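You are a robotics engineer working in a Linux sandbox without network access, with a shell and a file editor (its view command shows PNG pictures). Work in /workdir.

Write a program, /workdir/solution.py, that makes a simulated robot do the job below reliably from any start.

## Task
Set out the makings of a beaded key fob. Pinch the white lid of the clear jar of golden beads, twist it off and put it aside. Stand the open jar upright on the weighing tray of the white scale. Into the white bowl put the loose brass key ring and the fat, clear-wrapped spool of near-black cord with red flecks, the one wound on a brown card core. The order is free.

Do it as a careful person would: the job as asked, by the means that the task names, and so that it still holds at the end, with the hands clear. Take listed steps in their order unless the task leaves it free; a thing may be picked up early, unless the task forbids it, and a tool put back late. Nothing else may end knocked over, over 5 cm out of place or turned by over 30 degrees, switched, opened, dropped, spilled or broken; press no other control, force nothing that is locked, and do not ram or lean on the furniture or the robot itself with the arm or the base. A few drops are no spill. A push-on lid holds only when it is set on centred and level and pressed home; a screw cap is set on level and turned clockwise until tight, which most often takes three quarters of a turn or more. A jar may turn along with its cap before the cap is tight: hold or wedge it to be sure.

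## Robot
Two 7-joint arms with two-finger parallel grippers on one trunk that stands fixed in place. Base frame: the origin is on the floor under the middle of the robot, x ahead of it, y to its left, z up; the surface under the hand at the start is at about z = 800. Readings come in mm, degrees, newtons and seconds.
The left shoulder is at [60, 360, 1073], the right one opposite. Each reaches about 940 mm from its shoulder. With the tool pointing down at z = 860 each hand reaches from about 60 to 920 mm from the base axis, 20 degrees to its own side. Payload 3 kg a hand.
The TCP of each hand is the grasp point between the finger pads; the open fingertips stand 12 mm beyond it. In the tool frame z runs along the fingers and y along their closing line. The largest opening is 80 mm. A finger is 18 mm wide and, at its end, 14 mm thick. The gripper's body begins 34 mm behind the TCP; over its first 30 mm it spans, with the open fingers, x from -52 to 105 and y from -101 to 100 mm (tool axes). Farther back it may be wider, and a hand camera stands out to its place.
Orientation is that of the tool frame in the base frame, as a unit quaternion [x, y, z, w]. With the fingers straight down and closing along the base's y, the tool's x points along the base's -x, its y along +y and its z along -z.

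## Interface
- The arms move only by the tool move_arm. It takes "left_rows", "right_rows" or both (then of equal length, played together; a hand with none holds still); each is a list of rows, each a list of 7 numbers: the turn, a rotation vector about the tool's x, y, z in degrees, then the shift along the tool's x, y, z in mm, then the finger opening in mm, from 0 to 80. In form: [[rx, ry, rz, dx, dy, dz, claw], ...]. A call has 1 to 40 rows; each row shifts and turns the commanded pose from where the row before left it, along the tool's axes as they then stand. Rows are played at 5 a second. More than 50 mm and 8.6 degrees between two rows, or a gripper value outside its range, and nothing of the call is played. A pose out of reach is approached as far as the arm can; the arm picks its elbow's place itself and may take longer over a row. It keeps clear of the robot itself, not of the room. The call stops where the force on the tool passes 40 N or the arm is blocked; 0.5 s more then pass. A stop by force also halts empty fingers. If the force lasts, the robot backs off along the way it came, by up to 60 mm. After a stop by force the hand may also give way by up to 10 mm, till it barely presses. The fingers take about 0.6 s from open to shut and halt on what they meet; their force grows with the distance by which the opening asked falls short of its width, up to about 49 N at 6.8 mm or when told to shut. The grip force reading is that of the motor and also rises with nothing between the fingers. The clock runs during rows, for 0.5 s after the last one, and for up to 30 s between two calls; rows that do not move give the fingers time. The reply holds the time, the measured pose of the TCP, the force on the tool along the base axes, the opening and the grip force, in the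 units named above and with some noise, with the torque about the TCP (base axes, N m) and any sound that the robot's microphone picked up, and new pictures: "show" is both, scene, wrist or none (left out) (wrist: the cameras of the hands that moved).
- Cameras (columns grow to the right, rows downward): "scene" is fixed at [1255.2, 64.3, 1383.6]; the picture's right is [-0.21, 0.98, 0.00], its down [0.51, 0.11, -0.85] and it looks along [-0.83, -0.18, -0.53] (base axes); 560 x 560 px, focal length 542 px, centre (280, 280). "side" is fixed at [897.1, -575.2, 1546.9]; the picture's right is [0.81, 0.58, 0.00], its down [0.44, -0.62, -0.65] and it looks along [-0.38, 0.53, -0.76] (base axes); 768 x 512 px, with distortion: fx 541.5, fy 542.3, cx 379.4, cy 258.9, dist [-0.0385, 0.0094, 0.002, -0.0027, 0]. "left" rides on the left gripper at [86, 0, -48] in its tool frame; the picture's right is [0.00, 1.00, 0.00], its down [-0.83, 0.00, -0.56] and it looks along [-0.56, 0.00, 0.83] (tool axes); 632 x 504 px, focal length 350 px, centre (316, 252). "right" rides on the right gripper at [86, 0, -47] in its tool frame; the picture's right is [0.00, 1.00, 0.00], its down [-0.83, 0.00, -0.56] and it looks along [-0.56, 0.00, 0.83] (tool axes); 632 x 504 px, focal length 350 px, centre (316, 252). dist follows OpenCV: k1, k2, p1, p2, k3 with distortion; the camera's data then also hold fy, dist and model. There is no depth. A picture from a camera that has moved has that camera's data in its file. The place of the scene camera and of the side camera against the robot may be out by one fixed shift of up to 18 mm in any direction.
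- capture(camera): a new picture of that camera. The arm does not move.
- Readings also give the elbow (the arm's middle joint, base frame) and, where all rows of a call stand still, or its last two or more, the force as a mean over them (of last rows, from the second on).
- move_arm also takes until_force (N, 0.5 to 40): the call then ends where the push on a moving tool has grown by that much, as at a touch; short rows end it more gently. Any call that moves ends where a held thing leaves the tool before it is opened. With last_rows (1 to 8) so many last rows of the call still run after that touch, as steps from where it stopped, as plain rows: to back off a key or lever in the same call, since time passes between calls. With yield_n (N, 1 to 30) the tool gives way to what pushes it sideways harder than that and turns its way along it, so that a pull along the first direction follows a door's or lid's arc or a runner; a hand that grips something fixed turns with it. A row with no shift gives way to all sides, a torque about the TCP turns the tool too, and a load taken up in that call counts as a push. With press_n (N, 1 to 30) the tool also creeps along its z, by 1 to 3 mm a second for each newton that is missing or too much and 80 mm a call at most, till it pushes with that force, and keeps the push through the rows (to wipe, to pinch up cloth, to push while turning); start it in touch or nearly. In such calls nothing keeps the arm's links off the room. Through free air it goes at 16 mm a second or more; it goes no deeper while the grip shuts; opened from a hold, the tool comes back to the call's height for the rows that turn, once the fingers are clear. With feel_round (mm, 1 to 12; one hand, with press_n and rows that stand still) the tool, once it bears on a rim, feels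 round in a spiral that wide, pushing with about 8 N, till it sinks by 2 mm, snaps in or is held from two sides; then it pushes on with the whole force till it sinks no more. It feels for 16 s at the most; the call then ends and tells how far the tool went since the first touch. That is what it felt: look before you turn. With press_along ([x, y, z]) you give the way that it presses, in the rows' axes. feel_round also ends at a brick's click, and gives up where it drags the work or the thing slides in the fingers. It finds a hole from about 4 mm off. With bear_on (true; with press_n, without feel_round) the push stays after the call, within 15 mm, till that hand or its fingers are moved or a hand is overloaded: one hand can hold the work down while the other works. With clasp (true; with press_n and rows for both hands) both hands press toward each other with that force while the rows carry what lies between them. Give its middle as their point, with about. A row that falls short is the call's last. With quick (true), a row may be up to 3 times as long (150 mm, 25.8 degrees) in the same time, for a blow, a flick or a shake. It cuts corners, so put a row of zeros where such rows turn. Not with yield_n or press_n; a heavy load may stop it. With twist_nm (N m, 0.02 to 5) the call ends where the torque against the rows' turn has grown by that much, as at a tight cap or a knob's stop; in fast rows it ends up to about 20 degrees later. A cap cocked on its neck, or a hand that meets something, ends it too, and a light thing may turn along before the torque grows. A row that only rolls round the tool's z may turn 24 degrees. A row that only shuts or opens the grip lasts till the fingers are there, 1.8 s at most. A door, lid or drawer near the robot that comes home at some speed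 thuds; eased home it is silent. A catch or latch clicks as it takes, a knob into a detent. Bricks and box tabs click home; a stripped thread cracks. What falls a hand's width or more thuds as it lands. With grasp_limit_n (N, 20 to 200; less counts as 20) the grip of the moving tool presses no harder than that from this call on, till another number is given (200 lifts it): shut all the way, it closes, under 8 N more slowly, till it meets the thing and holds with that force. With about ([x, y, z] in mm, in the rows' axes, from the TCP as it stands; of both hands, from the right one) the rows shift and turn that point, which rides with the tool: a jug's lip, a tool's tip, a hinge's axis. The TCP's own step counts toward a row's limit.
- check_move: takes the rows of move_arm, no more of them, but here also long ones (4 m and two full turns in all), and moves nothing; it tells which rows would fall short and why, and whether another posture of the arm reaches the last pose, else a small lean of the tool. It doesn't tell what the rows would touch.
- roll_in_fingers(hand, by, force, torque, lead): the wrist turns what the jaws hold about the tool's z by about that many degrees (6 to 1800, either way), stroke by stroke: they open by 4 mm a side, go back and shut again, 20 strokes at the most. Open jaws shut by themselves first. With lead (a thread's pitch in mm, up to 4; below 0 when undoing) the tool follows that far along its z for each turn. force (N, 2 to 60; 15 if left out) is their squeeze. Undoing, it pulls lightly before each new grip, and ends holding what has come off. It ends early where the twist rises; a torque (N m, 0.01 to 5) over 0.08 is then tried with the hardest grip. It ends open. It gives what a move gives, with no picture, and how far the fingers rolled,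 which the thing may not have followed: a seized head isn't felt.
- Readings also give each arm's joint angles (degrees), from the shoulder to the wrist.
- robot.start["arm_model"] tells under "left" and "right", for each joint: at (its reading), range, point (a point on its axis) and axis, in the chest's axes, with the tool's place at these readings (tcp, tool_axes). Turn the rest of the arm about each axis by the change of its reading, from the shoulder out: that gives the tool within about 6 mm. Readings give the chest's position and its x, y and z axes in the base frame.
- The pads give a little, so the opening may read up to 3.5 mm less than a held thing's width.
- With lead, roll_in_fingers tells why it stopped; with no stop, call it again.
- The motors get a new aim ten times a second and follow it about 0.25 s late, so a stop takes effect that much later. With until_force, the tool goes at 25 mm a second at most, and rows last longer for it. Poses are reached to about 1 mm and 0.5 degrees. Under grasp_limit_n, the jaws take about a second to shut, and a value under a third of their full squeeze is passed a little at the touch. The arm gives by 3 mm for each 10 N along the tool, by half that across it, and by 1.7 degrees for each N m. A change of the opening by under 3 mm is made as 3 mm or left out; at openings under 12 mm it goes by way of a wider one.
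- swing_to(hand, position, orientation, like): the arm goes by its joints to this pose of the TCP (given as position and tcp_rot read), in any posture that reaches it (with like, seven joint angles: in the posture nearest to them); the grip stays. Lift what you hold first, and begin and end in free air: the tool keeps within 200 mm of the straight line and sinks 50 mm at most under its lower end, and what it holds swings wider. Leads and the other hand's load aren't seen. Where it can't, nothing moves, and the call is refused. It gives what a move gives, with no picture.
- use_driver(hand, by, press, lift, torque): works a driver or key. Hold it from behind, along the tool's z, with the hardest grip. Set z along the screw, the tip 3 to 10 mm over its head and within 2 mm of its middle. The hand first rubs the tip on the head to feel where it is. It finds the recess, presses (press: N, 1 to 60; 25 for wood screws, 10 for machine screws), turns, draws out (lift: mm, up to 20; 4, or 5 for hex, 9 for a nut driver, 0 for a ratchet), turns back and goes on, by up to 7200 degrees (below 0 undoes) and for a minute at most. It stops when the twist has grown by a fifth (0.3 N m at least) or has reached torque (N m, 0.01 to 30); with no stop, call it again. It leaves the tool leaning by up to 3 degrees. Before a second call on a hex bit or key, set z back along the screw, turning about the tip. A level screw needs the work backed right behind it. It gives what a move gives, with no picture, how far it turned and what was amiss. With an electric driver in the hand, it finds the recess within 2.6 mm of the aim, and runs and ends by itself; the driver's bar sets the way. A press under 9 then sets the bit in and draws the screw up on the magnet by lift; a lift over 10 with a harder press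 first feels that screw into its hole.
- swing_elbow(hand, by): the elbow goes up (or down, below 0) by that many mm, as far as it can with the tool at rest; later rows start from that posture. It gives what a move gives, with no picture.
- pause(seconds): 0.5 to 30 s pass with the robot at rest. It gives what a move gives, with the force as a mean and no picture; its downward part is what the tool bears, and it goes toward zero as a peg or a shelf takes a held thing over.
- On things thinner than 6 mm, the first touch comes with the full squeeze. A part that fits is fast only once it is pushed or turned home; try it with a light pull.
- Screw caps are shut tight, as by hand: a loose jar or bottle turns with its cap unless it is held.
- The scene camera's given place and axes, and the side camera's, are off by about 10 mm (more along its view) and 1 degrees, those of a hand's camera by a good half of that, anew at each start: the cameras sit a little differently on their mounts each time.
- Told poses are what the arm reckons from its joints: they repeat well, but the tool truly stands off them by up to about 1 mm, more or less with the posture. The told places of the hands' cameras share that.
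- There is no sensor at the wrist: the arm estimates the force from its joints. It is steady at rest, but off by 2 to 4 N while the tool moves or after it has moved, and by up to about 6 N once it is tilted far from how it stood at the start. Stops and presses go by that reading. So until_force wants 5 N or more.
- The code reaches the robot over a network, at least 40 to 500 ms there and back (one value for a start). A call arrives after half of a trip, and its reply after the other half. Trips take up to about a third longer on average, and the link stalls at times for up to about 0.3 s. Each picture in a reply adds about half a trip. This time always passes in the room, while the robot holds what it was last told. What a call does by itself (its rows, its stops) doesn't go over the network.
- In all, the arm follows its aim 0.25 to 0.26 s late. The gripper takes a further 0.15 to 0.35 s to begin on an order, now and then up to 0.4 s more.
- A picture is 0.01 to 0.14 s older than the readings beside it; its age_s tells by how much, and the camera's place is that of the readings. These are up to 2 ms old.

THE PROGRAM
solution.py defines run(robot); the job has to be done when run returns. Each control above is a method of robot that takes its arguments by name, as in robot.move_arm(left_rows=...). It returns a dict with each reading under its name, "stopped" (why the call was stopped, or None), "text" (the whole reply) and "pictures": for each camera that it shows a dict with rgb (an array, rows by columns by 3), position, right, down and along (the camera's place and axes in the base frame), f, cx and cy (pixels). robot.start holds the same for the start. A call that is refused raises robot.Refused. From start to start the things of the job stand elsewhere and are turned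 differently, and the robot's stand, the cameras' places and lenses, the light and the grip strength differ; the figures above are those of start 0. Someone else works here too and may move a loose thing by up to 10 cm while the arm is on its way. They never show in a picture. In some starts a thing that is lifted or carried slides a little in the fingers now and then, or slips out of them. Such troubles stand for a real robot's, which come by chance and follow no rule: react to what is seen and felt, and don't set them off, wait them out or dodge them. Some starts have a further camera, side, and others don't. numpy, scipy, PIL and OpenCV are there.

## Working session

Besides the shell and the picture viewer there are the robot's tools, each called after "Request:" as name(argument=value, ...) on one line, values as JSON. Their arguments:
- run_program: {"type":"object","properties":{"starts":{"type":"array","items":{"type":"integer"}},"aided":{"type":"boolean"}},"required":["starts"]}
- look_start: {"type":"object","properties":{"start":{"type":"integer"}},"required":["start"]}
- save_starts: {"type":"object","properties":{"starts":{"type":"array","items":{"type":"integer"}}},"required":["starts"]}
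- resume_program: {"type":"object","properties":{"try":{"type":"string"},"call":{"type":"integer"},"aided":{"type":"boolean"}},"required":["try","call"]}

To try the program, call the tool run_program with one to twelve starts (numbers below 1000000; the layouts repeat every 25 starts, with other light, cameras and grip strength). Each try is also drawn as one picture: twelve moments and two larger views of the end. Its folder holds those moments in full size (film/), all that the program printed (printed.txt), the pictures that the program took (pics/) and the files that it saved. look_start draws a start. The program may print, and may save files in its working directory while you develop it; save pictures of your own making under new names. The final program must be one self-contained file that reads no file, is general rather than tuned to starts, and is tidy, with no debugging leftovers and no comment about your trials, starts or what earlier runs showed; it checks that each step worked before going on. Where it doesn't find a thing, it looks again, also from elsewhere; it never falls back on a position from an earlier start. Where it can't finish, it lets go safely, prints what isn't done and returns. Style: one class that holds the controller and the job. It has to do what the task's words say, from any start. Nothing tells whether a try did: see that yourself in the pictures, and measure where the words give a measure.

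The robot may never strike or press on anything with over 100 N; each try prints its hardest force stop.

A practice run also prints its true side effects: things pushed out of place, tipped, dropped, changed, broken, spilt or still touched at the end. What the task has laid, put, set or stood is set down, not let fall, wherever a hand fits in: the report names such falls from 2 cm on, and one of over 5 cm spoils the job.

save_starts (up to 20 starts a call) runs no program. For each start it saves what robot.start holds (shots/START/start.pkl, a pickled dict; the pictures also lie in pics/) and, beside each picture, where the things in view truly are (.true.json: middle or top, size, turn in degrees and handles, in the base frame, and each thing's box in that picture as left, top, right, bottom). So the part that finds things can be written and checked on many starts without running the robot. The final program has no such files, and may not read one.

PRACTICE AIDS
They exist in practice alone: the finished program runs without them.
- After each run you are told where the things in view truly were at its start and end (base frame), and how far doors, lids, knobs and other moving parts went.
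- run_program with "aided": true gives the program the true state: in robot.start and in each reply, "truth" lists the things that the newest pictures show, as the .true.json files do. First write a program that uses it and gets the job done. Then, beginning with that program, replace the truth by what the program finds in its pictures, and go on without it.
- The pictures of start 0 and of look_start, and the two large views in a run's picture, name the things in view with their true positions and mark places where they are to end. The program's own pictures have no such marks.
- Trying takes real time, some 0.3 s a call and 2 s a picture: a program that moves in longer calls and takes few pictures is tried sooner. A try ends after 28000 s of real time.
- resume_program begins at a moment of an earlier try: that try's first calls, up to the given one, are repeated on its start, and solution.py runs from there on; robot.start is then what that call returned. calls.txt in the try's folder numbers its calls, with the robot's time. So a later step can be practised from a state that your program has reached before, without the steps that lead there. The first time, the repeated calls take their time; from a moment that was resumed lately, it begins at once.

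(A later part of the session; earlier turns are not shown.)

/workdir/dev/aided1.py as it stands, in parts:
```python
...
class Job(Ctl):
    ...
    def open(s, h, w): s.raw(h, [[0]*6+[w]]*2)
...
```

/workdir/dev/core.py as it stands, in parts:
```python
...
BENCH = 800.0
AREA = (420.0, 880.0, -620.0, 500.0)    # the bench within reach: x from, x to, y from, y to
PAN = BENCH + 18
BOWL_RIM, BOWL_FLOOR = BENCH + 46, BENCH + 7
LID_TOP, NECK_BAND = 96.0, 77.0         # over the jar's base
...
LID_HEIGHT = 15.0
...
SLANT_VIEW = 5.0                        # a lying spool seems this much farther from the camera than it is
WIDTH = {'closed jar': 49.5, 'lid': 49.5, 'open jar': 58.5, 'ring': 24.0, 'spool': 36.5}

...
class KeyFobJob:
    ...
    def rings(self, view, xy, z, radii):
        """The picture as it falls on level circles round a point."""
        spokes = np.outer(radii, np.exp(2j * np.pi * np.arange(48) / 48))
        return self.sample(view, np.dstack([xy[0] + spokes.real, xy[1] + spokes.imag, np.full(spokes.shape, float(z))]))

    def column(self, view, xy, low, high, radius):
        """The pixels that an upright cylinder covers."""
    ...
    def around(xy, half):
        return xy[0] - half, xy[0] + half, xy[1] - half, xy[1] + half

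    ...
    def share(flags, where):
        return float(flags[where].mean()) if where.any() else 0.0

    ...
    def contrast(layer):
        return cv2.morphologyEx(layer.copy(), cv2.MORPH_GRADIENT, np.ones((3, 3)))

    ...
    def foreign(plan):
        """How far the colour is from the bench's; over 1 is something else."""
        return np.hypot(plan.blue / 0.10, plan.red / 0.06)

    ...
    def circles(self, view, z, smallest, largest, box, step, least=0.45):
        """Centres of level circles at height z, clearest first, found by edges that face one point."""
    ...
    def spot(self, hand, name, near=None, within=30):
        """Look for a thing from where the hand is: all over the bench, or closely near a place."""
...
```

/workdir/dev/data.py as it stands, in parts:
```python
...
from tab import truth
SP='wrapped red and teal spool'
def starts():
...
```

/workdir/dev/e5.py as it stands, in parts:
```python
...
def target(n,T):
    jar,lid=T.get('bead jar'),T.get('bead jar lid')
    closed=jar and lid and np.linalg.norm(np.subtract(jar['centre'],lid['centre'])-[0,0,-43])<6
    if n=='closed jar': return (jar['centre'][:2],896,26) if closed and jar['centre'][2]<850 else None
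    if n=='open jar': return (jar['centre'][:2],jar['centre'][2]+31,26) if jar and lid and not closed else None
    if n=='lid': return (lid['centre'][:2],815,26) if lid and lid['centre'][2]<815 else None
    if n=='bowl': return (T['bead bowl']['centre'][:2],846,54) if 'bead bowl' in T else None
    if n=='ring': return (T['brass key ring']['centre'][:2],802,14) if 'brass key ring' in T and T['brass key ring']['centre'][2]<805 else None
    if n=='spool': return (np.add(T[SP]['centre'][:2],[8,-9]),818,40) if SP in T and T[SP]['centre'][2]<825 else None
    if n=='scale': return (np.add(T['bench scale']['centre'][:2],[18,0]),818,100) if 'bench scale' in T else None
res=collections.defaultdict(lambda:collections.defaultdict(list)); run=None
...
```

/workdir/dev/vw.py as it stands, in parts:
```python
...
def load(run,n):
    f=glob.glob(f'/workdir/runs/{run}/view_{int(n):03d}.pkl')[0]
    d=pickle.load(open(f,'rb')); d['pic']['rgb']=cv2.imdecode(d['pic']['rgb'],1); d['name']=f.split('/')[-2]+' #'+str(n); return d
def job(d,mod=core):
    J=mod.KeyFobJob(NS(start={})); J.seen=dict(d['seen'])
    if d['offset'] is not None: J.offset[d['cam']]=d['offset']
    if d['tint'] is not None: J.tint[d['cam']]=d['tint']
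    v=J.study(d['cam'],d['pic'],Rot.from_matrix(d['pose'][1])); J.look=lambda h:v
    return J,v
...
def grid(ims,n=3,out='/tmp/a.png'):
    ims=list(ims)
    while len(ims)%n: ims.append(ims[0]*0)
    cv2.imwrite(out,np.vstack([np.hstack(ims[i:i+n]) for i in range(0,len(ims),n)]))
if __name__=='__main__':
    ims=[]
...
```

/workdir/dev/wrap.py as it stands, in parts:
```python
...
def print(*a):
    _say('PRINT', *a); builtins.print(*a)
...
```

View /tmp/a.png

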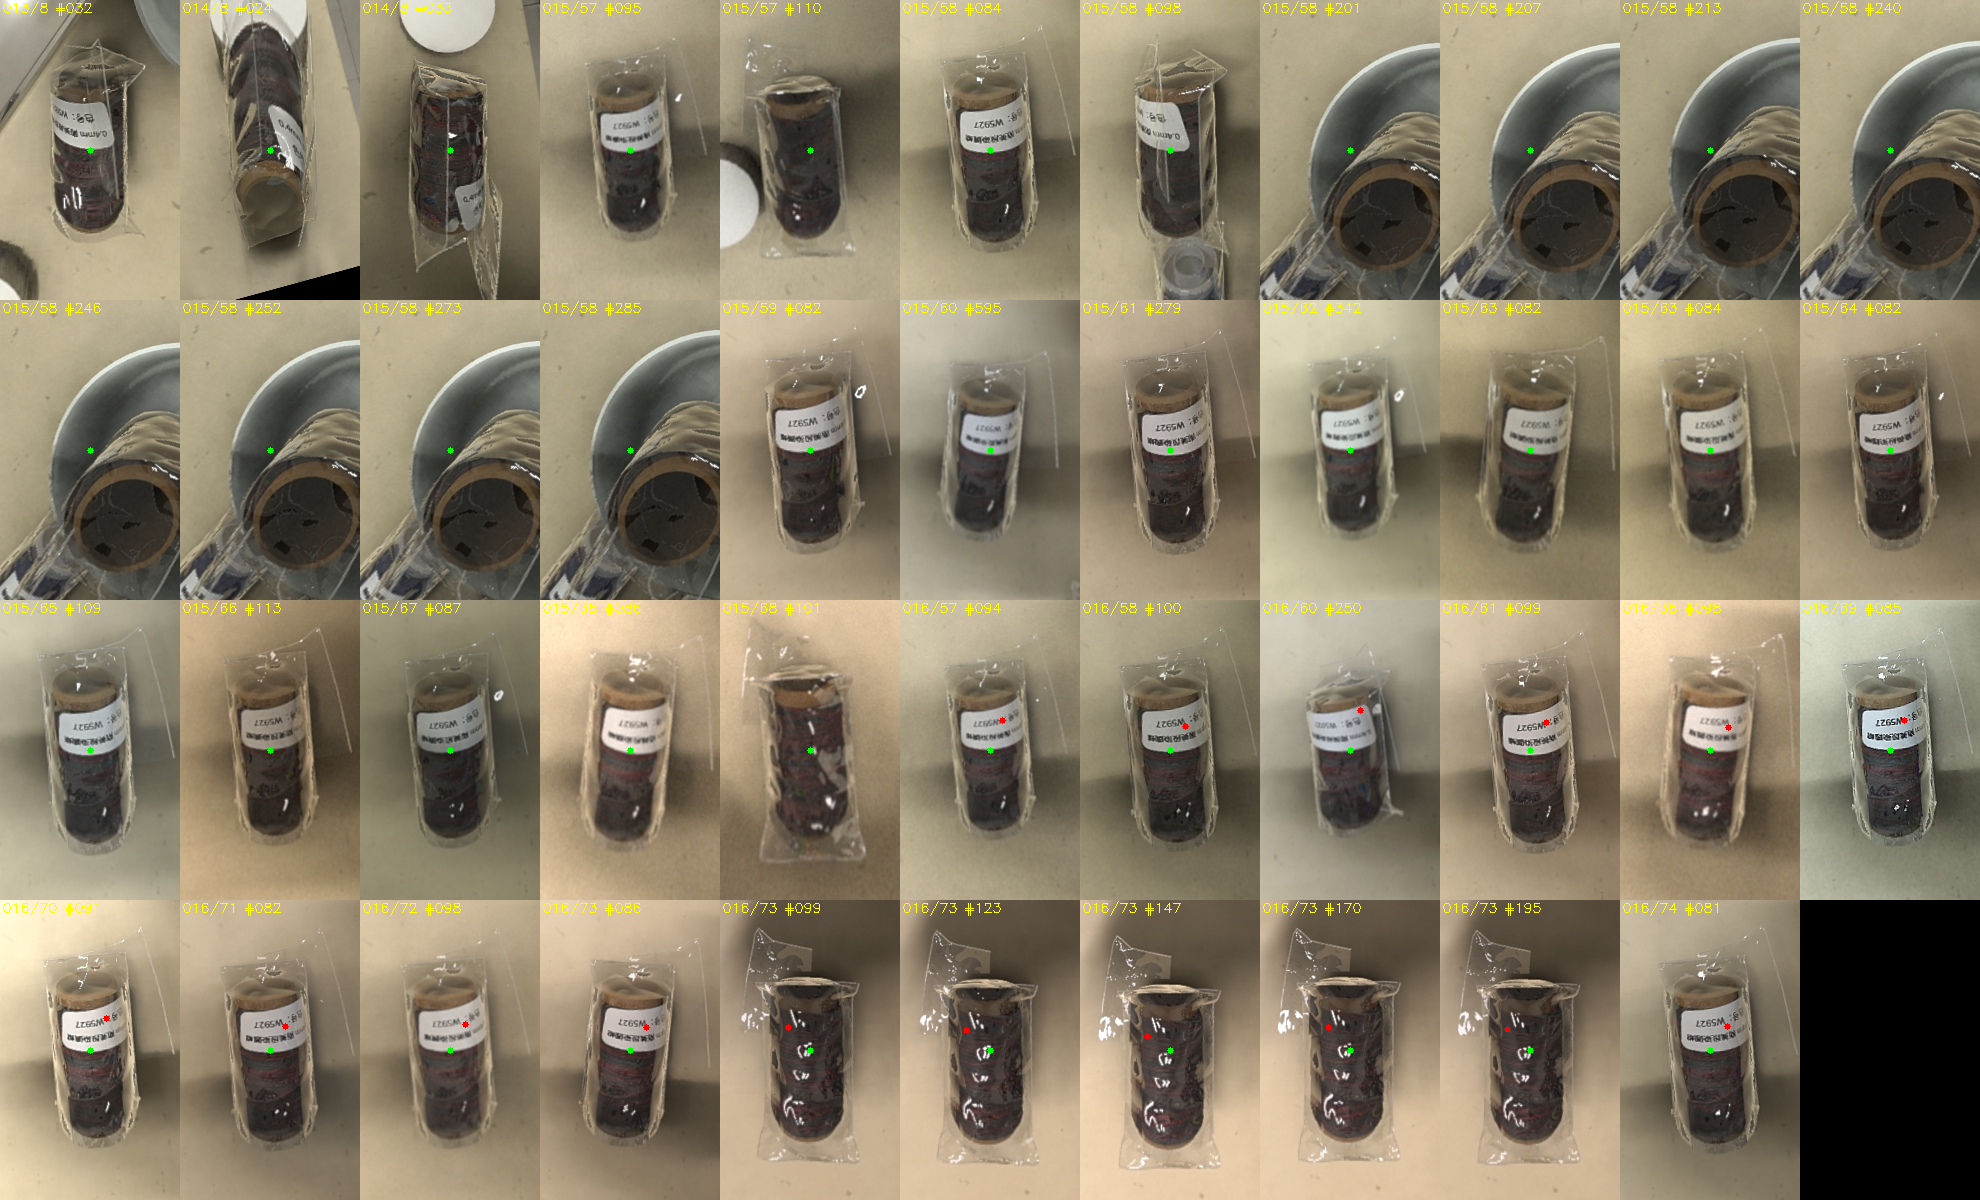

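```bash
cd /workdir/dev; grep "put_spool_in_bowl.lay_in_bowl.lower" ../runs/016_*/log.txt | cut -c9-130; grep -m2 -B3 "no longer" ../runs/016_start60/log.txt | cut -c1-150; n=$(grep -m1 -B2 "no longer" ../runs/016_start60/log.txt | head -1 | sed 's/#\([0-9]*\).*/\1/'); cat > c6.py <<'E'
from vw import *
ims=[]
for run in sorted(glob.glob('/workdir/runs/016_*')):
    run=run.split('/')[-1]
    f=sorted(glob.glob(f'/workdir/runs/{run}/view_*.pkl'))[-1]
    d=load(run,f[-7:-4]); im=d['pic']['rgb'][...,::-1].copy()[40:400,130:500]; cv2.putText(im,d['name'],(4,16),0,0.45,(0,255,255),1); ims.append(im)
for n in sys.argv[1:]:
    d=load('016_start60',n); im=cv2.resize(d['pic']['rgb'][...,::-1],(370,360)); cv2.putText(im,d['name'],(4,16),0,0.45,(0,255,255),1); ims.append(im)
grid(ims,5)
E
python3 c6.py $n 6
```

```text
016_start57/log.txt:#104 237.9 r put_spool_in_bowl.lay_in_bowl.lower 24 [687.0, 61.5, 834.7] [0, 0, 0] F [-1.9, -0.1, -1.5
016_start58/log.txt:#110 236.5 r put_spool_in_bowl.lay_in_bowl.lower 24 [573.9, 47.5, 835.8] [0, 0, 0] F [1.5, 1.1, 1.1] o
016_start60/log.txt:#260 547.9 r put_spool_in_bowl.lay_in_bowl.lower 24 [622.8, 121.2, 832.3] [0, 0, 0] F [-0.4, -0.1, 0.6
016_start61/log.txt:#109 233.9 r put_spool_in_bowl.lay_in_bowl.lower 24 [701.3, 72.7, 832.2] [0, 0, 0] F [-0.2, -0.3, 1.4]
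016_start68/log.txt:#108 205.2 r put_spool_in_bowl.lay_in_bowl.lower 24 [650.2, -5.1, 835.0] [0, 0, 0] F [0.3, -0.3, 2.3] 
016_start69/log.txt:#95 204.1 r put_spool_in_bowl.lay_in_bowl.lower 24 [646.8, 65.2, 832.0] [0, 0, 0] F [0.7, 0.8, -0.4] o
016_start70/log.txt:#101 193.1 r put_spool_in_bowl.lay_in_bowl.lower 24 [593.8, 46.6, 833.6] [0, 0, 0] F [-0.3, 0.4, -0.5]
016_start71/log.txt:#92 183.2 r put_spool_in_bowl.lay_in_bowl.lower 24 [625.7, 73.7, 833.2] [0, 0, 0] F [1.1, -2.3, 1.9] o
016_start72/log.txt:#108 211.0 r put_spool_in_bowl.lay_in_bowl.lower 24 [644.8, 72.1, 835.6] [0, 1, 0] F [0.8, 0.6, 0.8] o
016_start73/log.txt:#109 224.8 r put_spool_in_bowl.lay_in_bowl.lower 24 [692.4, 76.6, 852.3] [0, 0, 0] F [0.3, -0.1, 2.4] 
016_start73/log.txt:#110 226.1 r put_spool_in_bowl.lay_in_bowl.lower 19 [692.4, 76.7, 851.9] [0, 0, 0] F [0.5, 0.1, 0.7] o
016_start73/log.txt:#133 279.5 r put_spool_in_bowl.lay_in_bowl.lower 24 [684.0, 73.6, 852.7] [0, 0, 0] F [0.3, -0.4, 2.4] 
016_start73/log.txt:#134 280.8 r put_spool_in_bowl.lay_in_bowl.lower 19 [683.3, 71.6, 852.7] [0, 0, 0] F [0.4, 0.6, 1.2] o
016_start73/log.txt:#156 332.2 r put_spool_in_bowl.lay_in_bowl.lower 24 [675.5, 67.8, 853.8] [0, 0, 0] F [0.3, 0.2, 1.1] o
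016_start73/log.txt:#157 333.5 r put_spool_in_bowl.lay_in_bowl.lower 19 [675.2, 67.7, 853.4] [0, 0, 0] F [0.5, 0.7, 1.3] o
016_start73/log.txt:#180 383.3 r put_spool_in_bowl.lay_in_bowl.lower 24 [666.7, 65.9, 852.6] [0, 0, 0] F [0.3, 0.1, -0.2] 
016_start73/log.txt:#181 384.7 r put_spool_in_bowl.lay_in_bowl.lower 19 [666.5, 65.5, 852.2] [0, 0, 0] F [-0.2, -1.4, 0.5]
016_start73/log.txt:#205 435.4 r put_spool_in_bowl.lay_in_bowl.lower 24 [656.6, 60.2, 852.6] [0, 0, 0] F [0.6, -0.7, 1.7] 
016_start73/log.txt:#206 436.7 r put_spool_in_bowl.lay_in_bowl.lower 19 [656.7, 60.7, 852.5] [0, 0, 0] F [0.7, -0.4, 1.5] 
016_start74/log.txt:#91 177.5 r put_spool_in_bowl.lay_in_bowl.lower 24 [672.0, 48.1, 833.9] [0, 0, 0] F [-1.3, -1.0, 1.5] 
#78 166.7 r put_ring_in_bowl.lay_in_bowl.move 8 [627.3, 118.2, 864.9] [0, 0, 0] F [-1.4, -0.3, 1.4] o 24.0 48.4 
#79 look r
      spot ['right', 'bowl'] -> None 
PRINT Trouble: the bowl is no longer in its place.
--
#104 229.9 r put_ring_in_bowl.lay_in_bowl.move 9 [626.3, 119.2, 864.1] [0, 0, 0] F [-1.1, -1.2, -2.3] o 24.0 48.1 
#105 look r
      spot ['right', 'bowl'] -> None 
PRINT Trouble: the bowl is no longer in its place.
```

View /tmp/a.png

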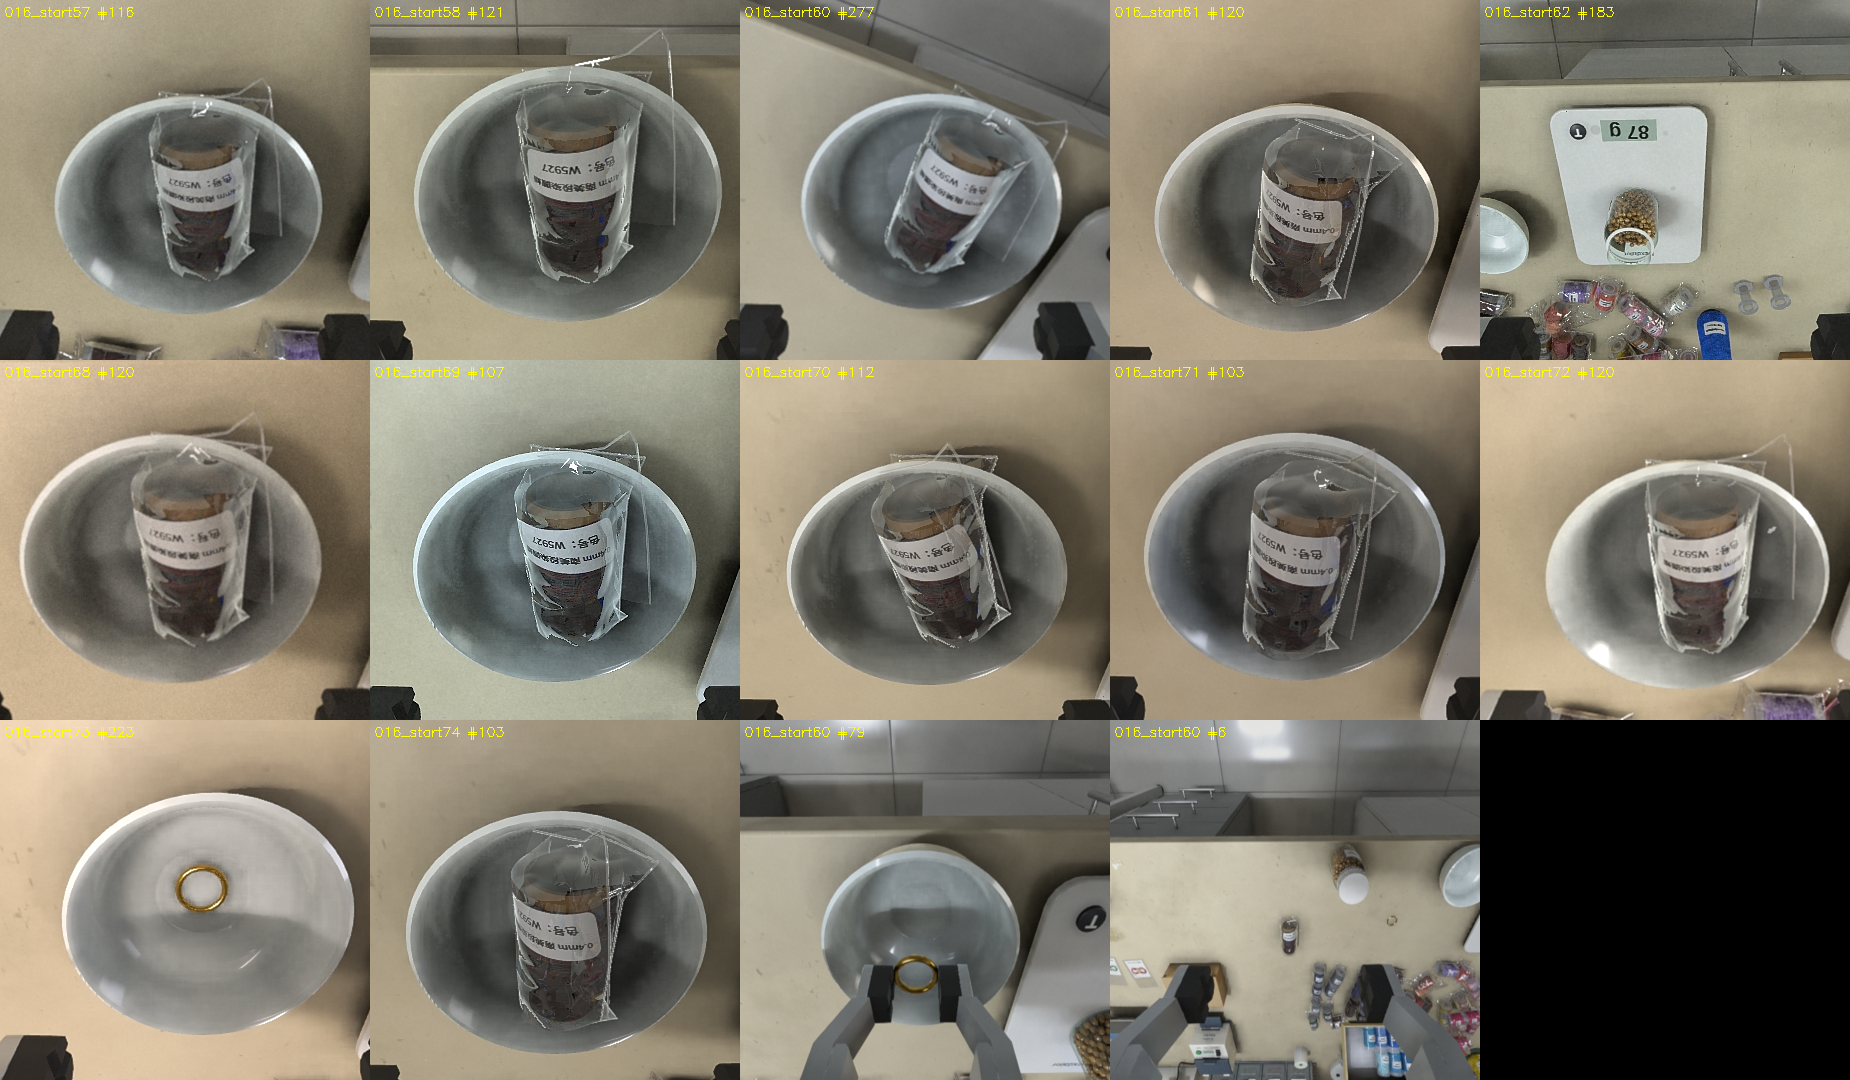

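```bash
cd /workdir/dev; cat > ev.py <<'E'
"""Labelled evaluation. cases(): (view d, name, mode, truth xy or None)."""
from vw import *
from multiprocessing import Pool
def truth(d):
    T={}
    for t in d.get('truth') or []:
        if 'centre' in t: T[t['name']]=t
    out={}
    jar,lid=T.get('bead jar'),T.get('bead jar lid')
    c=lambda t:np.array(t['centre'],float)
    if jar and jar['tilt']<10 and c(jar)[2]<870:
        on=lid and np.linalg.norm(c(lid)-c(jar)-[0,0,43])<6
        out['closed jar' if on else 'open jar']=c(jar)[:2]
    if lid and c(lid)[2]<812 and lid['tilt']<10: out['lid']=c(lid)[:2]
    if 'bead bowl' in T: out['bowl']=c(T['bead bowl'])[:2]
    r=T.get('brass key ring')
    if r and c(r)[2]<804: out['ring']=c(r)[:2]
    s=T.get('wrapped red and teal spool')
    if s and c(s)[2]<822: out['spool']=c(s)[:2]
    if 'bench scale' in T: out['scale']=c(T['bench scale'])[:2]+[18,0]
    return out
ZTOP={'closed jar':896,'open jar':877,'lid':815,'bowl':846,'ring':802,'spool':836,'scale':818}
def inview(J,v,name,xy):
    rad={'bowl':50,'scale':100,'spool':40}.get(name,25)
    return J.rings(v,xy,ZTOP[name],[rad]).seen.mean()>0.95
def cases(d):
    T=truth(d); p=d['pose'][0]
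    if p[2]>1100:
        for n in (('closed jar','open jar','lid','bowl','ring','spool') if d['cam']=='right' else ('open jar','scale')):
            yield n,None,T.get(n)
    else:
        for n,xy in T.items():
            if np.linalg.norm(p[:2]-xy)<32 and n!='scale': yield n,p[:2],xy
def files(pats):
    return [f for p in pats for f in sorted(glob.glob(f'/workdir/runs/{p}/view_*.pkl'))]
def one(f):
    d=load(f.split('/')[-2],f[-7:-4]); J,v=job(d); res=[]
    for n,near,xy in cases(d):
        if NAMES and n not in NAMES: continue
        J.seen=dict(d['seen']); J.seen.pop('spool',None) if near is None else 0
        t=J.spot(d['cam'],n,near)
        vis=xy is not None and (near is not None or inview(J,v,n,xy))
        err=None if t is None or xy is None else float(np.linalg.norm(t.xy-xy))
        cal=d['offset'] is not None
        if t is None: k='miss' if vis else 'none'
        elif xy is None or err>(32 if near is None or n=='spool' else 16): k='false'
        else: k='hit'
        res.append((n,'far' if near is None else 'load' if d['load'] else 'near',k,err if cal else None,d['name'],None if t is None else np.round(t.xy).astype(int).tolist()))
    return res
NAMES=os.environ.get('N','').split(',') if os.environ.get('N') else None
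if __name__=='__main__':
    cv2.setNumThreads(1)
    R=sum(Pool().map(one,files(sys.argv[1:] or ['016_*'])),[])
    for key in sorted({r[:2] for r in R}):
        rs=[r for r in R if r[:2]==key]; e=[r[3] for r in rs if r[2]=='hit' and r[3] is not None]
        print(key,{k:sum(r[2]==k for r in rs) for k in('hit','miss','false','none')},'err50/max',np.round(np.percentile(e,[50,100]),1) if e else '')
        for k in('miss','false'):
            L=[r[4].replace('_start','/').replace(' ','')+(str(r[5]).replace(' ','') if k=='false' else '') for r in rs if r[2]==k]
            if L: print('    ',k,' '.join(L[:10]))
E
nproc; time OMP_NUM_THREADS=1 OPENBLAS_NUM_THREADS=1 python3 ev.py
```

```text
2
('bowl', 'far') {'hit': 48, 'miss': 0, 'false': 15, 'none': 39} err50/max [ 9.9 15. ]
     false 016/57#006[680,58] 016/57#077[684,58] 016/61#006[704,70] 016/61#042[702,68] 016/61#065[702,69] 016/61#114[702,68] 016/72#006[646,72] 016/72#042[648,66] 016/72#080[648,66] 016/72#096[648,66]
('bowl', 'load') {'hit': 24, 'miss': 5, 'false': 0, 'none': 0} err50/max [2.3 7.2]
     miss 016/60#079 016/60#105 016/60#131 016/60#152 016/60#181
('bowl', 'near') {'hit': 58, 'miss': 3, 'false': 0, 'none': 0} err50/max [1.2 4.5]
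     miss 016/60#140 016/60#161 016/60#273
('closed jar', 'far') {'hit': 12, 'miss': 0, 'false': 0, 'none': 90} err50/max 
('closed jar', 'near') {'hit': 48, 'miss': 0, 'false': 2, 'none': 0} err50/max [1.2 2.8]
     false 016/62#008[572,-221] 016/62#012[555,-212]
('lid', 'far') {'hit': 83, 'miss': 0, 'false': 7, 'none': 12} err50/max [ 4.1 15.6]
     false 016/60#207[766,-144] 016/60#211[770,-160] 016/60#221[766,-144] 016/60#225[770,-160] 016/60#235[766,-144] 016/60#239[770,-160] 016/61#081[660,-286]
('lid', 'near') {'hit': 3, 'miss': 0, 'false': 0, 'none': 0} err50/max [1.9 3.2]
('open jar', 'far') {'hit': 36, 'miss': 7, 'false': 4, 'none': 93} err50/max [ 9.4 25.7]
     miss 016/60#045 016/60#065 016/60#163 016/60#231 016/60#275 016/61#045 016/71#045
     false 016/60#203[701,246] 016/60#217[702,246] 016/60#229[708,218] 016/61#006[686,-203]
('open jar', 'load') {'hit': 12, 'miss': 0, 'false': 0, 'none': 0} err50/max [1.6 3.2]
('open jar', 'near') {'hit': 39, 'miss': 0, 'false': 0, 'none': 0} err50/max [1.4 3.3]
('ring', 'far') {'hit': 68, 'miss': 4, 'false': 0, 'none': 30} err50/max [ 7.1 21.1]
     miss 016/60#207 016/60#221 016/60#235 016/61#042
('ring', 'near') {'hit': 17, 'miss': 7, 'false': 0, 'none': 0} err50/max [1.3 3.9]
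     miss 016/60#071 016/60#093 016/60#119 016/60#169 016/60#195 016/60#199 016/60#227
('scale', 'far') {'hit': 38, 'miss': 0, 'false': 0, 'none': 0} err50/max [3.9 6. ]
('spool', 'far') {'hit': 57, 'miss': 0, 'false': 30, 'none': 15} err50/max [12.9 20.5]
     false 016/60#042[779,-248] 016/60#063[773,-248] 016/60#065[778,-232] 016/60#069[773,-248] 016/60#091[779,-232] 016/60#095[780,-232] 016/60#117[779,-232] 016/60#121[779,-232] 016/60#142[779,-232] 016/60#163[778,-232]
('spool', 'near') {'hit': 15, 'miss': 0, 'false': 0, 'none': 0} err50/max [15.  17.6]
real	0m54.168s
user	1m39.956s
sys	0m1.289s
```

```bash
cd /workdir/dev; python3 - <<'E'
s=open('ev.py').read()
s=s.replace('''def truth(d):
    T={}
    for t in d.get('truth') or []:
        if 'centre' in t: T[t['name']]=t
''','''import functools
KEY=('bead jar','bead jar lid','bead bowl','brass key ring','wrapped red and teal spool','bench scale')
@functools.lru_cache(None)
def timeline(run):
    return {int(f[-7:-4]):{t['name']:t for t in pickle.load(open(f,'rb')).get('truth') or [] if 'centre' in t and t['name'] in KEY} for f in sorted(glob.glob(f'/workdir/runs/{run}/view_*.pkl'))}
def truth(d):
    run,n=d['name'].split(' #'); L=timeline(run); n=int(n); T=dict(L[n])
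    for k in KEY:
        if k not in T:
            a=[L[m][k] for m in L if m<n and k in L[m]][-1:]+[L[m][k] for m in L if m>n and k in L[m]][:1]
            if a: T[k]=a[0]
''')
open('ev.py','w').write(s)
E
cat > ft.py <<'E'
"""feature dump for candidates: python3 ft.py name pats"""
from ev import *
import core
from core import *
def circ(J,view,z,a,b,box,step,least):
    sc={}
    pk=J.peaks
    def peaks(score,*aa,**k):
        out=pk(score,*aa,**k); sc['s']=[score[c] for c in out]; return out
    J.peaks=peaks
    xs=list(J.circles(view,z,a,b,box,step,least)); del J.peaks
    return list(zip(xs,sc['s']))
med=lambda a:float(np.median(a)) if a.size else 0.0
def feats(J,view,name,box,step):
    if name=='bowl':
        for xy,s in circ(J,view,BOWL_RIM,50,58,box,step,0.12*step):
            w=J.rings(view,xy,BOWL_RIM,[42,48]); o=J.rings(view,xy,BOWL_RIM,[64])
            yield xy,dict(s=s,seen=w.seen.mean(),sn=s/max(w.seen.mean(),0.3),blue=med(w.blue[w.seen]),red=med(w.red[w.seen]),sh=J.share((w.blue>0.1)&(w.red<0),w.seen),sh2=J.share((w.blue>0.06)&(w.red<0.01),w.seen),out=J.share(o.blue<0.08,o.seen))
    if name in('closed jar','lid'):
        top=BENCH+(LID_TOP if name!='lid' else LID_HEIGHT)
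        for xy,s in circ(J,view,top,22,27,box,step,0.3):
            f=J.rings(view,xy,top,[5,11,17]); body=J.column(view,xy,BENCH+4,BENCH+58,25)&~J.column(view,xy,top-21,top,27); o=J.rings(view,xy,top,[36])
            p=J.plan(view,top,J.around(xy,13),step)
            yield xy,dict(s=s,seen=f.seen.mean(),blue=med(f.blue[f.seen]),red=med(f.red[f.seen]),std=float(np.std(f.blue[f.seen])) if f.seen.any() else 1,tex=med(J.contrast(p.light)),gold=J.share(view.maps[...,0]<-0.1,body),light=med(f.light)-med(o.light),bare=J.share(J.foreign(o)<1.2,o.seen))
    if name=='open jar':
        for base in (PAN,BENCH):
            z=base+NECK_BAND
            for xy,s in circ(J,view,z,21,28,box,step,0.25):
                if (np.linalg.norm(xy-J.T['scale'])<75 if 'scale' in J.T else False)!=(base==PAN): continue
                band,inside=J.rings(view,xy,z,[22.5,24,25.5]),J.rings(view,xy,z,[6,12,17]); col=J.column(view,xy,base+4,base+58,25)
                yield xy,dict(s=s,band=J.share(band.blue.max(0)>0.06,band.seen[1]),ins=J.share(inside.blue<-0.12,inside.seen),ins2=J.share(inside.blue<-0.06,inside.seen),gold=J.share(view.maps[...,0]<-0.12,col),gold2=J.share(view.maps[...,0]<-0.06,col),tex=J.share(J.contrast(view.maps[...,2])>0.12,col),ridge=float(np.mean(band.light.max(0)>J.rings(view,xy,z,[19,30]).light.mean(0)+0.1)))
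    if name=='ring':
        z, margin = BENCH + 2, int(20 / step)
        plan = J.plan(view, z, box, step, margin * step)
        r = np.hypot(*np.mgrid[-margin:margin + 1, -margin:margin + 1]) * step
        wire, rest = np.abs(r - 11) < 2, (r < 6) | ((r > 16) & (r < 20))
        score = cv2.filter2D(np.clip(-plan.blue, -0.3, 0.5) * plan.seen, -1, wire / wire.sum() - rest / rest.sum())
        for cell in J.peaks(score, margin, margin, 0.03):
            xy = plan.xy[cell]
            metal, hole, beyond = (J.rings(view, xy, z, radii) for radii in ([9.5, 11, 12.5], [2, 5], [18]))
            blue, red = np.median(hole.blue), np.median(hole.red)
            plain = (np.abs(beyond.blue - blue) < 0.08) & (np.abs(beyond.red - red) < 0.06)
            yield xy,dict(s=score[cell],blue=blue,red=red,seen=metal.seen.mean(),plain=plain.mean(),std=np.std(hole.light),dl=med(hole.light)-med(beyond.light),rnd=np.mean(metal.blue.min(0)<blue-0.1),rnd2=np.mean(metal.blue.min(0)<blue-0.05),abs=med(metal.blue.min(0)))
def go(f):
    d=load(f.split('/')[-2],f[-7:-4]); J,v=job(d); J.T=truth(d); out=[]
    for n,near,xy in cases(d):
        if n!=sys.argv[1]: continue
        box,step=(AREA,2.0) if near is None else (J.around(near,30),1.0)
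        mode='far' if near is None else 'load' if d['load'] else 'near'
        vis=xy is not None and (near is not None or inview(J,v,n,xy)); got=False
        for p,F in feats(J,v,n,box,step):
            close=xy is not None and np.linalg.norm(p-xy)<(30 if near is None else 22 if d['offset'] is None else 10)
            if close and (got or not vis): continue
            got|=close
            out.append((mode,close,d['name'].replace('_start','/').replace(' ',''),np.round(p).astype(int).tolist(),F))
        if vis and not got: out.append((mode,True,d['name'],None,None))
    return out
if __name__=='__main__':
    cv2.setNumThreads(1)
    R=sum(Pool().map(go,files(sys.argv[2:] or ['016_*'])),[]); pickle.dump(R,open('/tmp/ft_%s.pkl'%sys.argv[1].replace(' ',''),'wb'))
    for mode in('far','near','load'):
        P=[r for r in R if r[0]==mode and r[1]]; N=[r for r in R if r[0]==mode and not r[1]]
        if not P: continue
        print(mode,len(P),len(N),'no candidate:',[r[2] for r in P if r[4] is None][:8]); P=[r for r in P if r[4]]
        for k in P[0][4]: print('   %-6s pos'%k,np.round(np.percentile([r[4][k] for r in P],[0,5,50,95,100]),2),' neg',np.round(np.percentile([r[4][k] for r in N],[0,5,50,95,100]),2) if N else '')
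E
export OMP_NUM_THREADS=1 OPENBLAS_NUM_THREADS=1; for n in bowl ring "open jar"; do echo == $n; python3 ft.py "$n"; done
```

```text
== bowl
far 47 294 no candidate: []
   s      pos [0.6  0.64 0.75 0.77 0.77]  neg [0.24 0.24 0.26 0.32 0.37]
   seen   pos [1. 1. 1. 1. 1.]  neg [0.42 0.66 1.   1.   1.  ]
   sn     pos [0.6  0.64 0.75 0.77 0.77]  neg [0.24 0.24 0.28 0.39 0.6 ]
   blue   pos [0.16 0.17 0.18 0.19 0.2 ]  neg [-0.28 -0.18  0.03  0.16  0.21]
   red    pos [-0.1  -0.1  -0.1  -0.09 -0.09]  neg [-0.06 -0.05 -0.    0.09  0.13]
   sh     pos [0.96 0.96 1.   1.   1.  ]  neg [0.   0.   0.31 0.81 0.97]
   sh2    pos [0.96 0.96 1.   1.   1.  ]  neg [0.   0.   0.38 0.92 1.  ]
   out    pos [0.67 0.69 0.89 1.   1.  ]  neg [0.08 0.33 0.75 1.   1.  ]
near 61 0 no candidate: []
   s      pos [0.38 0.4  0.6  0.76 0.77]  neg 
   seen   pos [0.79 0.81 0.95 1.   1.  ]  neg 
   sn     pos [0.39 0.41 0.66 0.76 0.77]  neg 
   blue   pos [0.11 0.14 0.18 0.19 0.2 ]  neg 
   red    pos [-0.12 -0.11 -0.1  -0.06 -0.05]  neg 
   sh     pos [0.56 0.6  1.   1.   1.  ]  neg 
   sh2    pos [0.6  0.65 1.   1.   1.  ]  neg 
   out    pos [0.5  0.59 1.   1.   1.  ]  neg 
load 29 2 no candidate: []
   s      pos [0.23 0.23 0.39 0.48 0.49]  neg [0.13 0.14 0.18 0.23 0.24]
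   seen   pos [0.44 0.45 0.54 0.62 0.62]  neg [0.57 0.58 0.63 0.68 0.69]
   sn     pos [0.47 0.48 0.76 0.82 0.83]  neg [0.23 0.24 0.29 0.34 0.34]
   blue   pos [0.13 0.13 0.19 0.2  0.2 ]  neg [0.04 0.05 0.1  0.16 0.16]
   red    pos [-0.11 -0.11 -0.1  -0.08 -0.07]  neg [-0.06 -0.06 -0.04 -0.02 -0.02]
   sh     pos [0.54 0.61 1.   1.   1.  ]  neg [0.35 0.36 0.49 0.62 0.64]
   sh2    pos [0.58 0.65 1.   1.   1.  ]  neg [0.45 0.46 0.55 0.63 0.64]
   out    pos [0.64 0.7  0.83 1.   1.  ]  neg [0.13 0.14 0.26 0.37 0.38]
== ring
far 69 1123 no candidate: []
   s      pos [0.07 0.09 0.16 0.31 0.32]  neg [0.03 0.03 0.09 0.15 0.46]
   blue   pos [-0.05 -0.04 -0.02  0.    0.01]  neg [-0.63 -0.4  -0.1   0.17  0.38]
   red    pos [-0.05 -0.    0.01  0.02  0.02]  neg [-0.11 -0.06  0.09  0.2   0.36]
   seen   pos [1. 1. 1. 1. 1.]  neg [0.   0.38 1.   1.   1.  ]
   plain  pos [0.75 1.   1.   1.   1.  ]  neg [0.   0.1  0.5  0.98 1.  ]
   std    pos [0.01 0.01 0.03 0.04 0.09]  neg [0.   0.02 0.09 0.3  0.49]
   dl     pos [-0.13 -0.11 -0.08 -0.04  0.  ]  neg [-0.98 -0.56 -0.15  0.38  0.79]
   rnd    pos [0.42 0.56 0.96 1.   1.  ]  neg [0.   0.   0.1  0.79 1.  ]
   rnd2   pos [0.54 0.9  1.   1.   1.  ]  neg [0.   0.   0.33 0.83 1.  ]
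   abs    pos [-0.56 -0.51 -0.26 -0.11 -0.1 ]  neg [-0.63 -0.42 -0.21  0.15  0.26]
near 24 69 no candidate: []
   s      pos [0.19 0.2  0.24 0.42 0.42]  neg [0.04 0.04 0.05 0.06 0.07]
   blue   pos [-0.07 -0.07 -0.03  0.01  0.03]  neg [-0.09 -0.08 -0.02  0.    0.03]
   red    pos [-0.01 -0.01  0.01  0.03  0.03]  neg [-0.01 -0.    0.01  0.03  0.04]
   seen   pos [1. 1. 1. 1. 1.]  neg [1. 1. 1. 1. 1.]
   plain  pos [1. 1. 1. 1. 1.]  neg [0.65 0.9  0.92 0.96 0.96]
   std    pos [0.02 0.03 0.07 0.18 0.19]  neg [0.01 0.02 0.04 0.1  0.13]
   dl     pos [-0.48 -0.46 -0.09  0.06  0.11]  neg [-0.35 -0.2   0.01  0.2   0.23]
   rnd    pos [1. 1. 1. 1. 1.]  neg [0.17 0.19 0.21 0.23 0.23]
   rnd2   pos [1. 1. 1. 1. 1.]  neg [0.19 0.19 0.21 0.25 0.25]
   abs    pos [-1.04 -0.97 -0.78 -0.6  -0.59]  neg [-0.09 -0.08 -0.03 -0.    0.01]
== open jar
far 44 1555 no candidate: []
   s      pos [0.51 0.53 0.59 0.7  0.73]  neg [0.25 0.28 0.38 0.73 0.78]
   band   pos [0.5  0.56 0.69 1.   1.  ]  neg [0.   0.08 0.44 1.   1.  ]
   ins    pos [0.   0.   0.55 0.72 0.76]  neg [0.   0.   0.   0.67 1.  ]
   ins2   pos [0.   0.   0.63 0.78 0.85]  neg [0.   0.   0.   0.81 1.  ]
   gold   pos [0.24 0.25 0.53 0.69 0.79]  neg [0.   0.   0.   0.19 0.64]
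   gold2  pos [0.27 0.28 0.66 0.78 0.83]  neg [0.   0.   0.01 0.25 0.67]
   tex    pos [0.65 0.7  0.85 0.94 0.97]  neg [0.   0.1  0.25 0.63 0.88]
   ridge  pos [0.23 0.34 0.65 0.95 1.  ]  neg [0.   0.   0.35 0.67 1.  ]
near 39 20 no candidate: []
   s      pos [0.65 0.65 0.72 0.82 0.83]  neg [0.26 0.27 0.37 0.55 0.55]
   band   pos [0.85 0.94 1.   1.   1.  ]  neg [0.06 0.08 0.16 0.23 0.27]
   ins    pos [0.26 0.3  0.42 0.56 0.6 ]  neg [0.01 0.46 0.65 0.72 0.73]
   ins2   pos [0.29 0.33 0.47 0.64 0.84]  neg [0.02 0.6  0.74 0.81 0.81]
   gold   pos [0.43 0.44 0.6  0.71 0.72]  neg [0.24 0.26 0.4  0.58 0.59]
   gold2  pos [0.5  0.51 0.69 0.77 0.79]  neg [0.35 0.35 0.49 0.71 0.72]
   tex    pos [0.6  0.61 0.68 0.72 0.75]  neg [0.2  0.2  0.48 0.57 0.6 ]
   ridge  pos [0.42 0.44 0.71 1.   1.  ]  neg [0.19 0.37 0.52 0.73 0.77]
load 12 7 no candidate: []
   s      pos [0.66 0.67 0.74 0.76 0.76]  neg [0.39 0.43 0.55 0.57 0.57]
   band   pos [0.52 0.53 0.98 1.   1.  ]  neg [0.21 0.23 0.31 0.43 0.46]
   ins    pos [0.48 0.51 0.62 0.67 0.69]  neg [0.67 0.67 0.71 0.76 0.76]
   ins2   pos [0.56 0.56 0.67 0.83 0.85]  neg [0.71 0.71 0.78 0.8  0.81]
   gold   pos [0.52 0.55 0.63 0.74 0.76]  neg [0.39 0.39 0.4  0.48 0.5 ]
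   gold2  pos [0.63 0.63 0.7  0.82 0.82]  neg [0.46 0.46 0.47 0.56 0.59]
   tex    pos [0.7  0.7  0.77 0.8  0.8 ]  neg [0.46 0.49 0.62 0.64 0.64]
   ridge  pos [0.31 0.34 0.77 0.92 0.92]  neg [0.5  0.57 0.88 0.89 0.9 ]
```

```bash
cd /workdir/dev; export OMP_NUM_THREADS=1 OPENBLAS_NUM_THREADS=1; for n in "closed jar" lid; do echo == $n; python3 ft.py "$n"; done; cat > rule.py <<'E'
import pickle,sys,numpy as np
from types import SimpleNamespace as NS
R=pickle.load(open('/tmp/ft_%s.pkl'%sys.argv[1],'rb'))
for mode,rule in zip(sys.argv[2::2],sys.argv[3::2]):
    rs=[r for r in R if r[0] in mode and r[4]]; ok=lambda r:eval(rule,{'abs_':abs},r[4])
    fn=[r for r in rs if r[1] and not ok(r)]; fp=[r for r in rs if not r[1] and ok(r)]
    print(mode,rule,'| pos',sum(r[1] for r in rs),'FN',len(fn),'FP',len(fp))
    for r in fn[:4]+fp[:5]: print('   ',r[1],r[2],r[3],{k:round(float(v),2) for k,v in r[4].items()})
E
python3 rule.py ring far "s>0.05 and abs_(blue)<0.09 and abs_(red)<0.06 and seen>0.9 and plain>0.6 and std<0.15 and dl>-0.3 and rnd2>0.5 and abs<-0.08"; python3 rule.py bowl far "s>0.45 and sh2>0.5" near,load "s>0.17 and sh2>0.4 and red<-0.04"; python3 rule.py openjar far,near,load "s>0.45 and band>0.38 and ins>0.1 and gold>0.2 and tex>0.5"
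```

```text
== closed jar
far 12 999 no candidate: []
   s      pos [0.66 0.67 0.73 0.76 0.76]  neg [0.3  0.31 0.38 0.61 0.69]
   seen   pos [1. 1. 1. 1. 1.]  neg [0.27 1.   1.   1.   1.  ]
   blue   pos [0.14 0.14 0.17 0.23 0.24]  neg [-0.51 -0.24  0.14  0.3   1.24]
   red    pos [-0.12 -0.12 -0.06 -0.05 -0.04]  neg [-0.74 -0.1  -0.    0.14  0.31]
   std    pos [0. 0. 0. 0. 0.]  neg [0.   0.   0.08 0.2  0.41]
   tex    pos [0.   0.   0.01 0.03 0.05]  neg [0.   0.01 0.26 0.51 0.81]
   gold   pos [0.59 0.6  0.86 0.98 0.99]  neg [0.   0.   0.   0.02 0.63]
   light  pos [0.18 0.19 0.33 0.56 0.7 ]  neg [-1.53 -0.85 -0.36  0.28  0.59]
   bare   pos [0.46 0.6  0.78 0.91 0.92]  neg [0.   0.15 0.77 1.   1.  ]
near 50 40 no candidate: []
   s      pos [0.5  0.51 0.69 0.75 0.76]  neg [0.3  0.31 0.41 0.48 0.5 ]
   seen   pos [1. 1. 1. 1. 1.]  neg [1. 1. 1. 1. 1.]
   blue   pos [0.09 0.1  0.16 0.18 0.19]  neg [0.05 0.09 0.15 0.18 0.2 ]
   red    pos [-0.07 -0.06 -0.05 -0.03 -0.02]  neg [-0.07 -0.06 -0.05 -0.03 -0.02]
   std    pos [0.   0.   0.01 0.03 0.04]  neg [0.02 0.02 0.16 0.18 0.2 ]
   tex    pos [0.01 0.01 0.02 0.06 0.07]  neg [0.01 0.01 0.07 0.31 0.41]
   gold   pos [0.11 0.43 0.71 0.96 0.98]  neg [0.   0.   0.   0.35 0.38]
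   light  pos [-0.37 -0.32  0.03  0.63  0.92]  neg [-0.53 -0.45  0.34  0.47  0.5 ]
   bare   pos [0.46 0.65 0.81 0.88 0.94]  neg [0.58 0.67 0.77 0.96 0.98]
== lid
far 87 900 no candidate: []
   s      pos [0.73 0.74 0.76 0.77 0.78]  neg [0.3  0.31 0.39 0.53 0.77]
   seen   pos [1. 1. 1. 1. 1.]  neg [0.24 1.   1.   1.   1.  ]
   blue   pos [0.13 0.14 0.17 0.23 0.26]  neg [-0.53 -0.3   0.12  0.35  0.44]
   red    pos [-0.12 -0.12 -0.06 -0.04 -0.03]  neg [-0.13 -0.07  0.    0.15  0.27]
   std    pos [0.   0.   0.   0.01 0.01]  neg [0.   0.01 0.08 0.18 0.26]
   tex    pos [0.   0.   0.   0.03 0.03]  neg [0.   0.03 0.22 0.42 0.7 ]
   gold   pos [0. 0. 0. 0. 0.]  neg [0.   0.   0.   0.66 1.  ]
   light  pos [0.16 0.24 0.32 0.36 0.4 ]  neg [-1.22 -0.91 -0.33  0.22  0.59]
   bare   pos [0.96 1.   1.   1.   1.  ]  neg [0.   0.11 0.79 0.92 1.  ]
near 3 0 no candidate: []
   s      pos [0.75 0.75 0.77 0.78 0.78]  neg 
   seen   pos [1. 1. 1. 1. 1.]  neg 
   blue   pos [0.14 0.14 0.15 0.17 0.17]  neg 
   red    pos [-0.06 -0.06 -0.04 -0.04 -0.04]  neg 
   std    pos [0.   0.01 0.02 0.03 0.03]  neg 
   tex    pos [0.02 0.02 0.02 0.02 0.02]  neg 
   gold   pos [0. 0. 0. 0. 0.]  neg 
   light  pos [0.06 0.07 0.13 0.21 0.22]  neg 
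   bare   pos [1. 1. 1. 1. 1.]  neg 
far s>0.05 and abs_(blue)<0.09 and abs_(red)<0.06 and seen>0.9 and plain>0.6 and std<0.15 and dl>-0.3 and rnd2>0.5 and abs<-0.08 | pos 69 FN 0 FP 0
far s>0.45 and sh2>0.5 | pos 47 FN 0 FP 0
near,load s>0.17 and sh2>0.4 and red<-0.04 | pos 90 FN 0 FP 0
far,near,load s>0.45 and band>0.38 and ins>0.1 and gold>0.2 and tex>0.5 | pos 95 FN 9 FP 5
    True 016/60#045 [626, -48] {'s': 0.56, 'band': 1.0, 'ins': 0.08, 'ins2': 0.13, 'gold': 0.61, 'gold2': 0.67, 'tex': 0.8, 'ridge': 0.73}
    True 016/60#065 [734, 278] {'s': 0.56, 'band': 0.58, 'ins': 0.0, 'ins2': 0.0, 'gold': 0.61, 'gold2': 0.66, 'tex': 0.89, 'ridge': 0.65}
    True 016/60#163 [734, 278] {'s': 0.56, 'band': 0.62, 'ins': 0.0, 'ins2': 0.0, 'gold': 0.61, 'gold2': 0.66, 'tex': 0.9, 'ridge': 0.56}
    True 016/60#203 [734, 279] {'s': 0.54, 'band': 0.56, 'ins': 0.0, 'ins2': 0.0, 'gold': 0.61, 'gold2': 0.67, 'tex': 0.88, 'ridge': 0.54}
    False 016/60#203 [701, 246] {'s': 0.49, 'band': 0.54, 'ins': 0.96, 'ins2': 0.97, 'gold': 0.42, 'gold2': 0.46, 'tex': 0.55, 'ridge': 0.73}
    False 016/60#217 [702, 246] {'s': 0.47, 'band': 0.54, 'ins': 0.95, 'ins2': 0.97, 'gold': 0.42, 'gold2': 0.46, 'tex': 0.56, 'ridge': 0.65}
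    False 016/61#006 [686, -203] {'s': 0.46, 'band': 0.46, 'ins': 0.67, 'ins2': 0.71, 'gold': 0.27, 'gold2': 0.35, 'tex': 0.6, 'ridge': 0.67}
    False 016/61#006 [695, -202] {'s': 0.45, 'band': 0.52, 'ins': 0.6, 'ins2': 0.61, 'gold': 0.35, 'gold2': 0.43, 'tex': 0.72, 'ridge': 0.73}
    False 016/68#035 [667, -103] {'s': 0.52, 'band': 0.46, 'ins': 0.76, 'ins2': 0.81, 'gold': 0.5, 'gold2': 0.59, 'tex': 0.62, 'ridge': 0.75}
```

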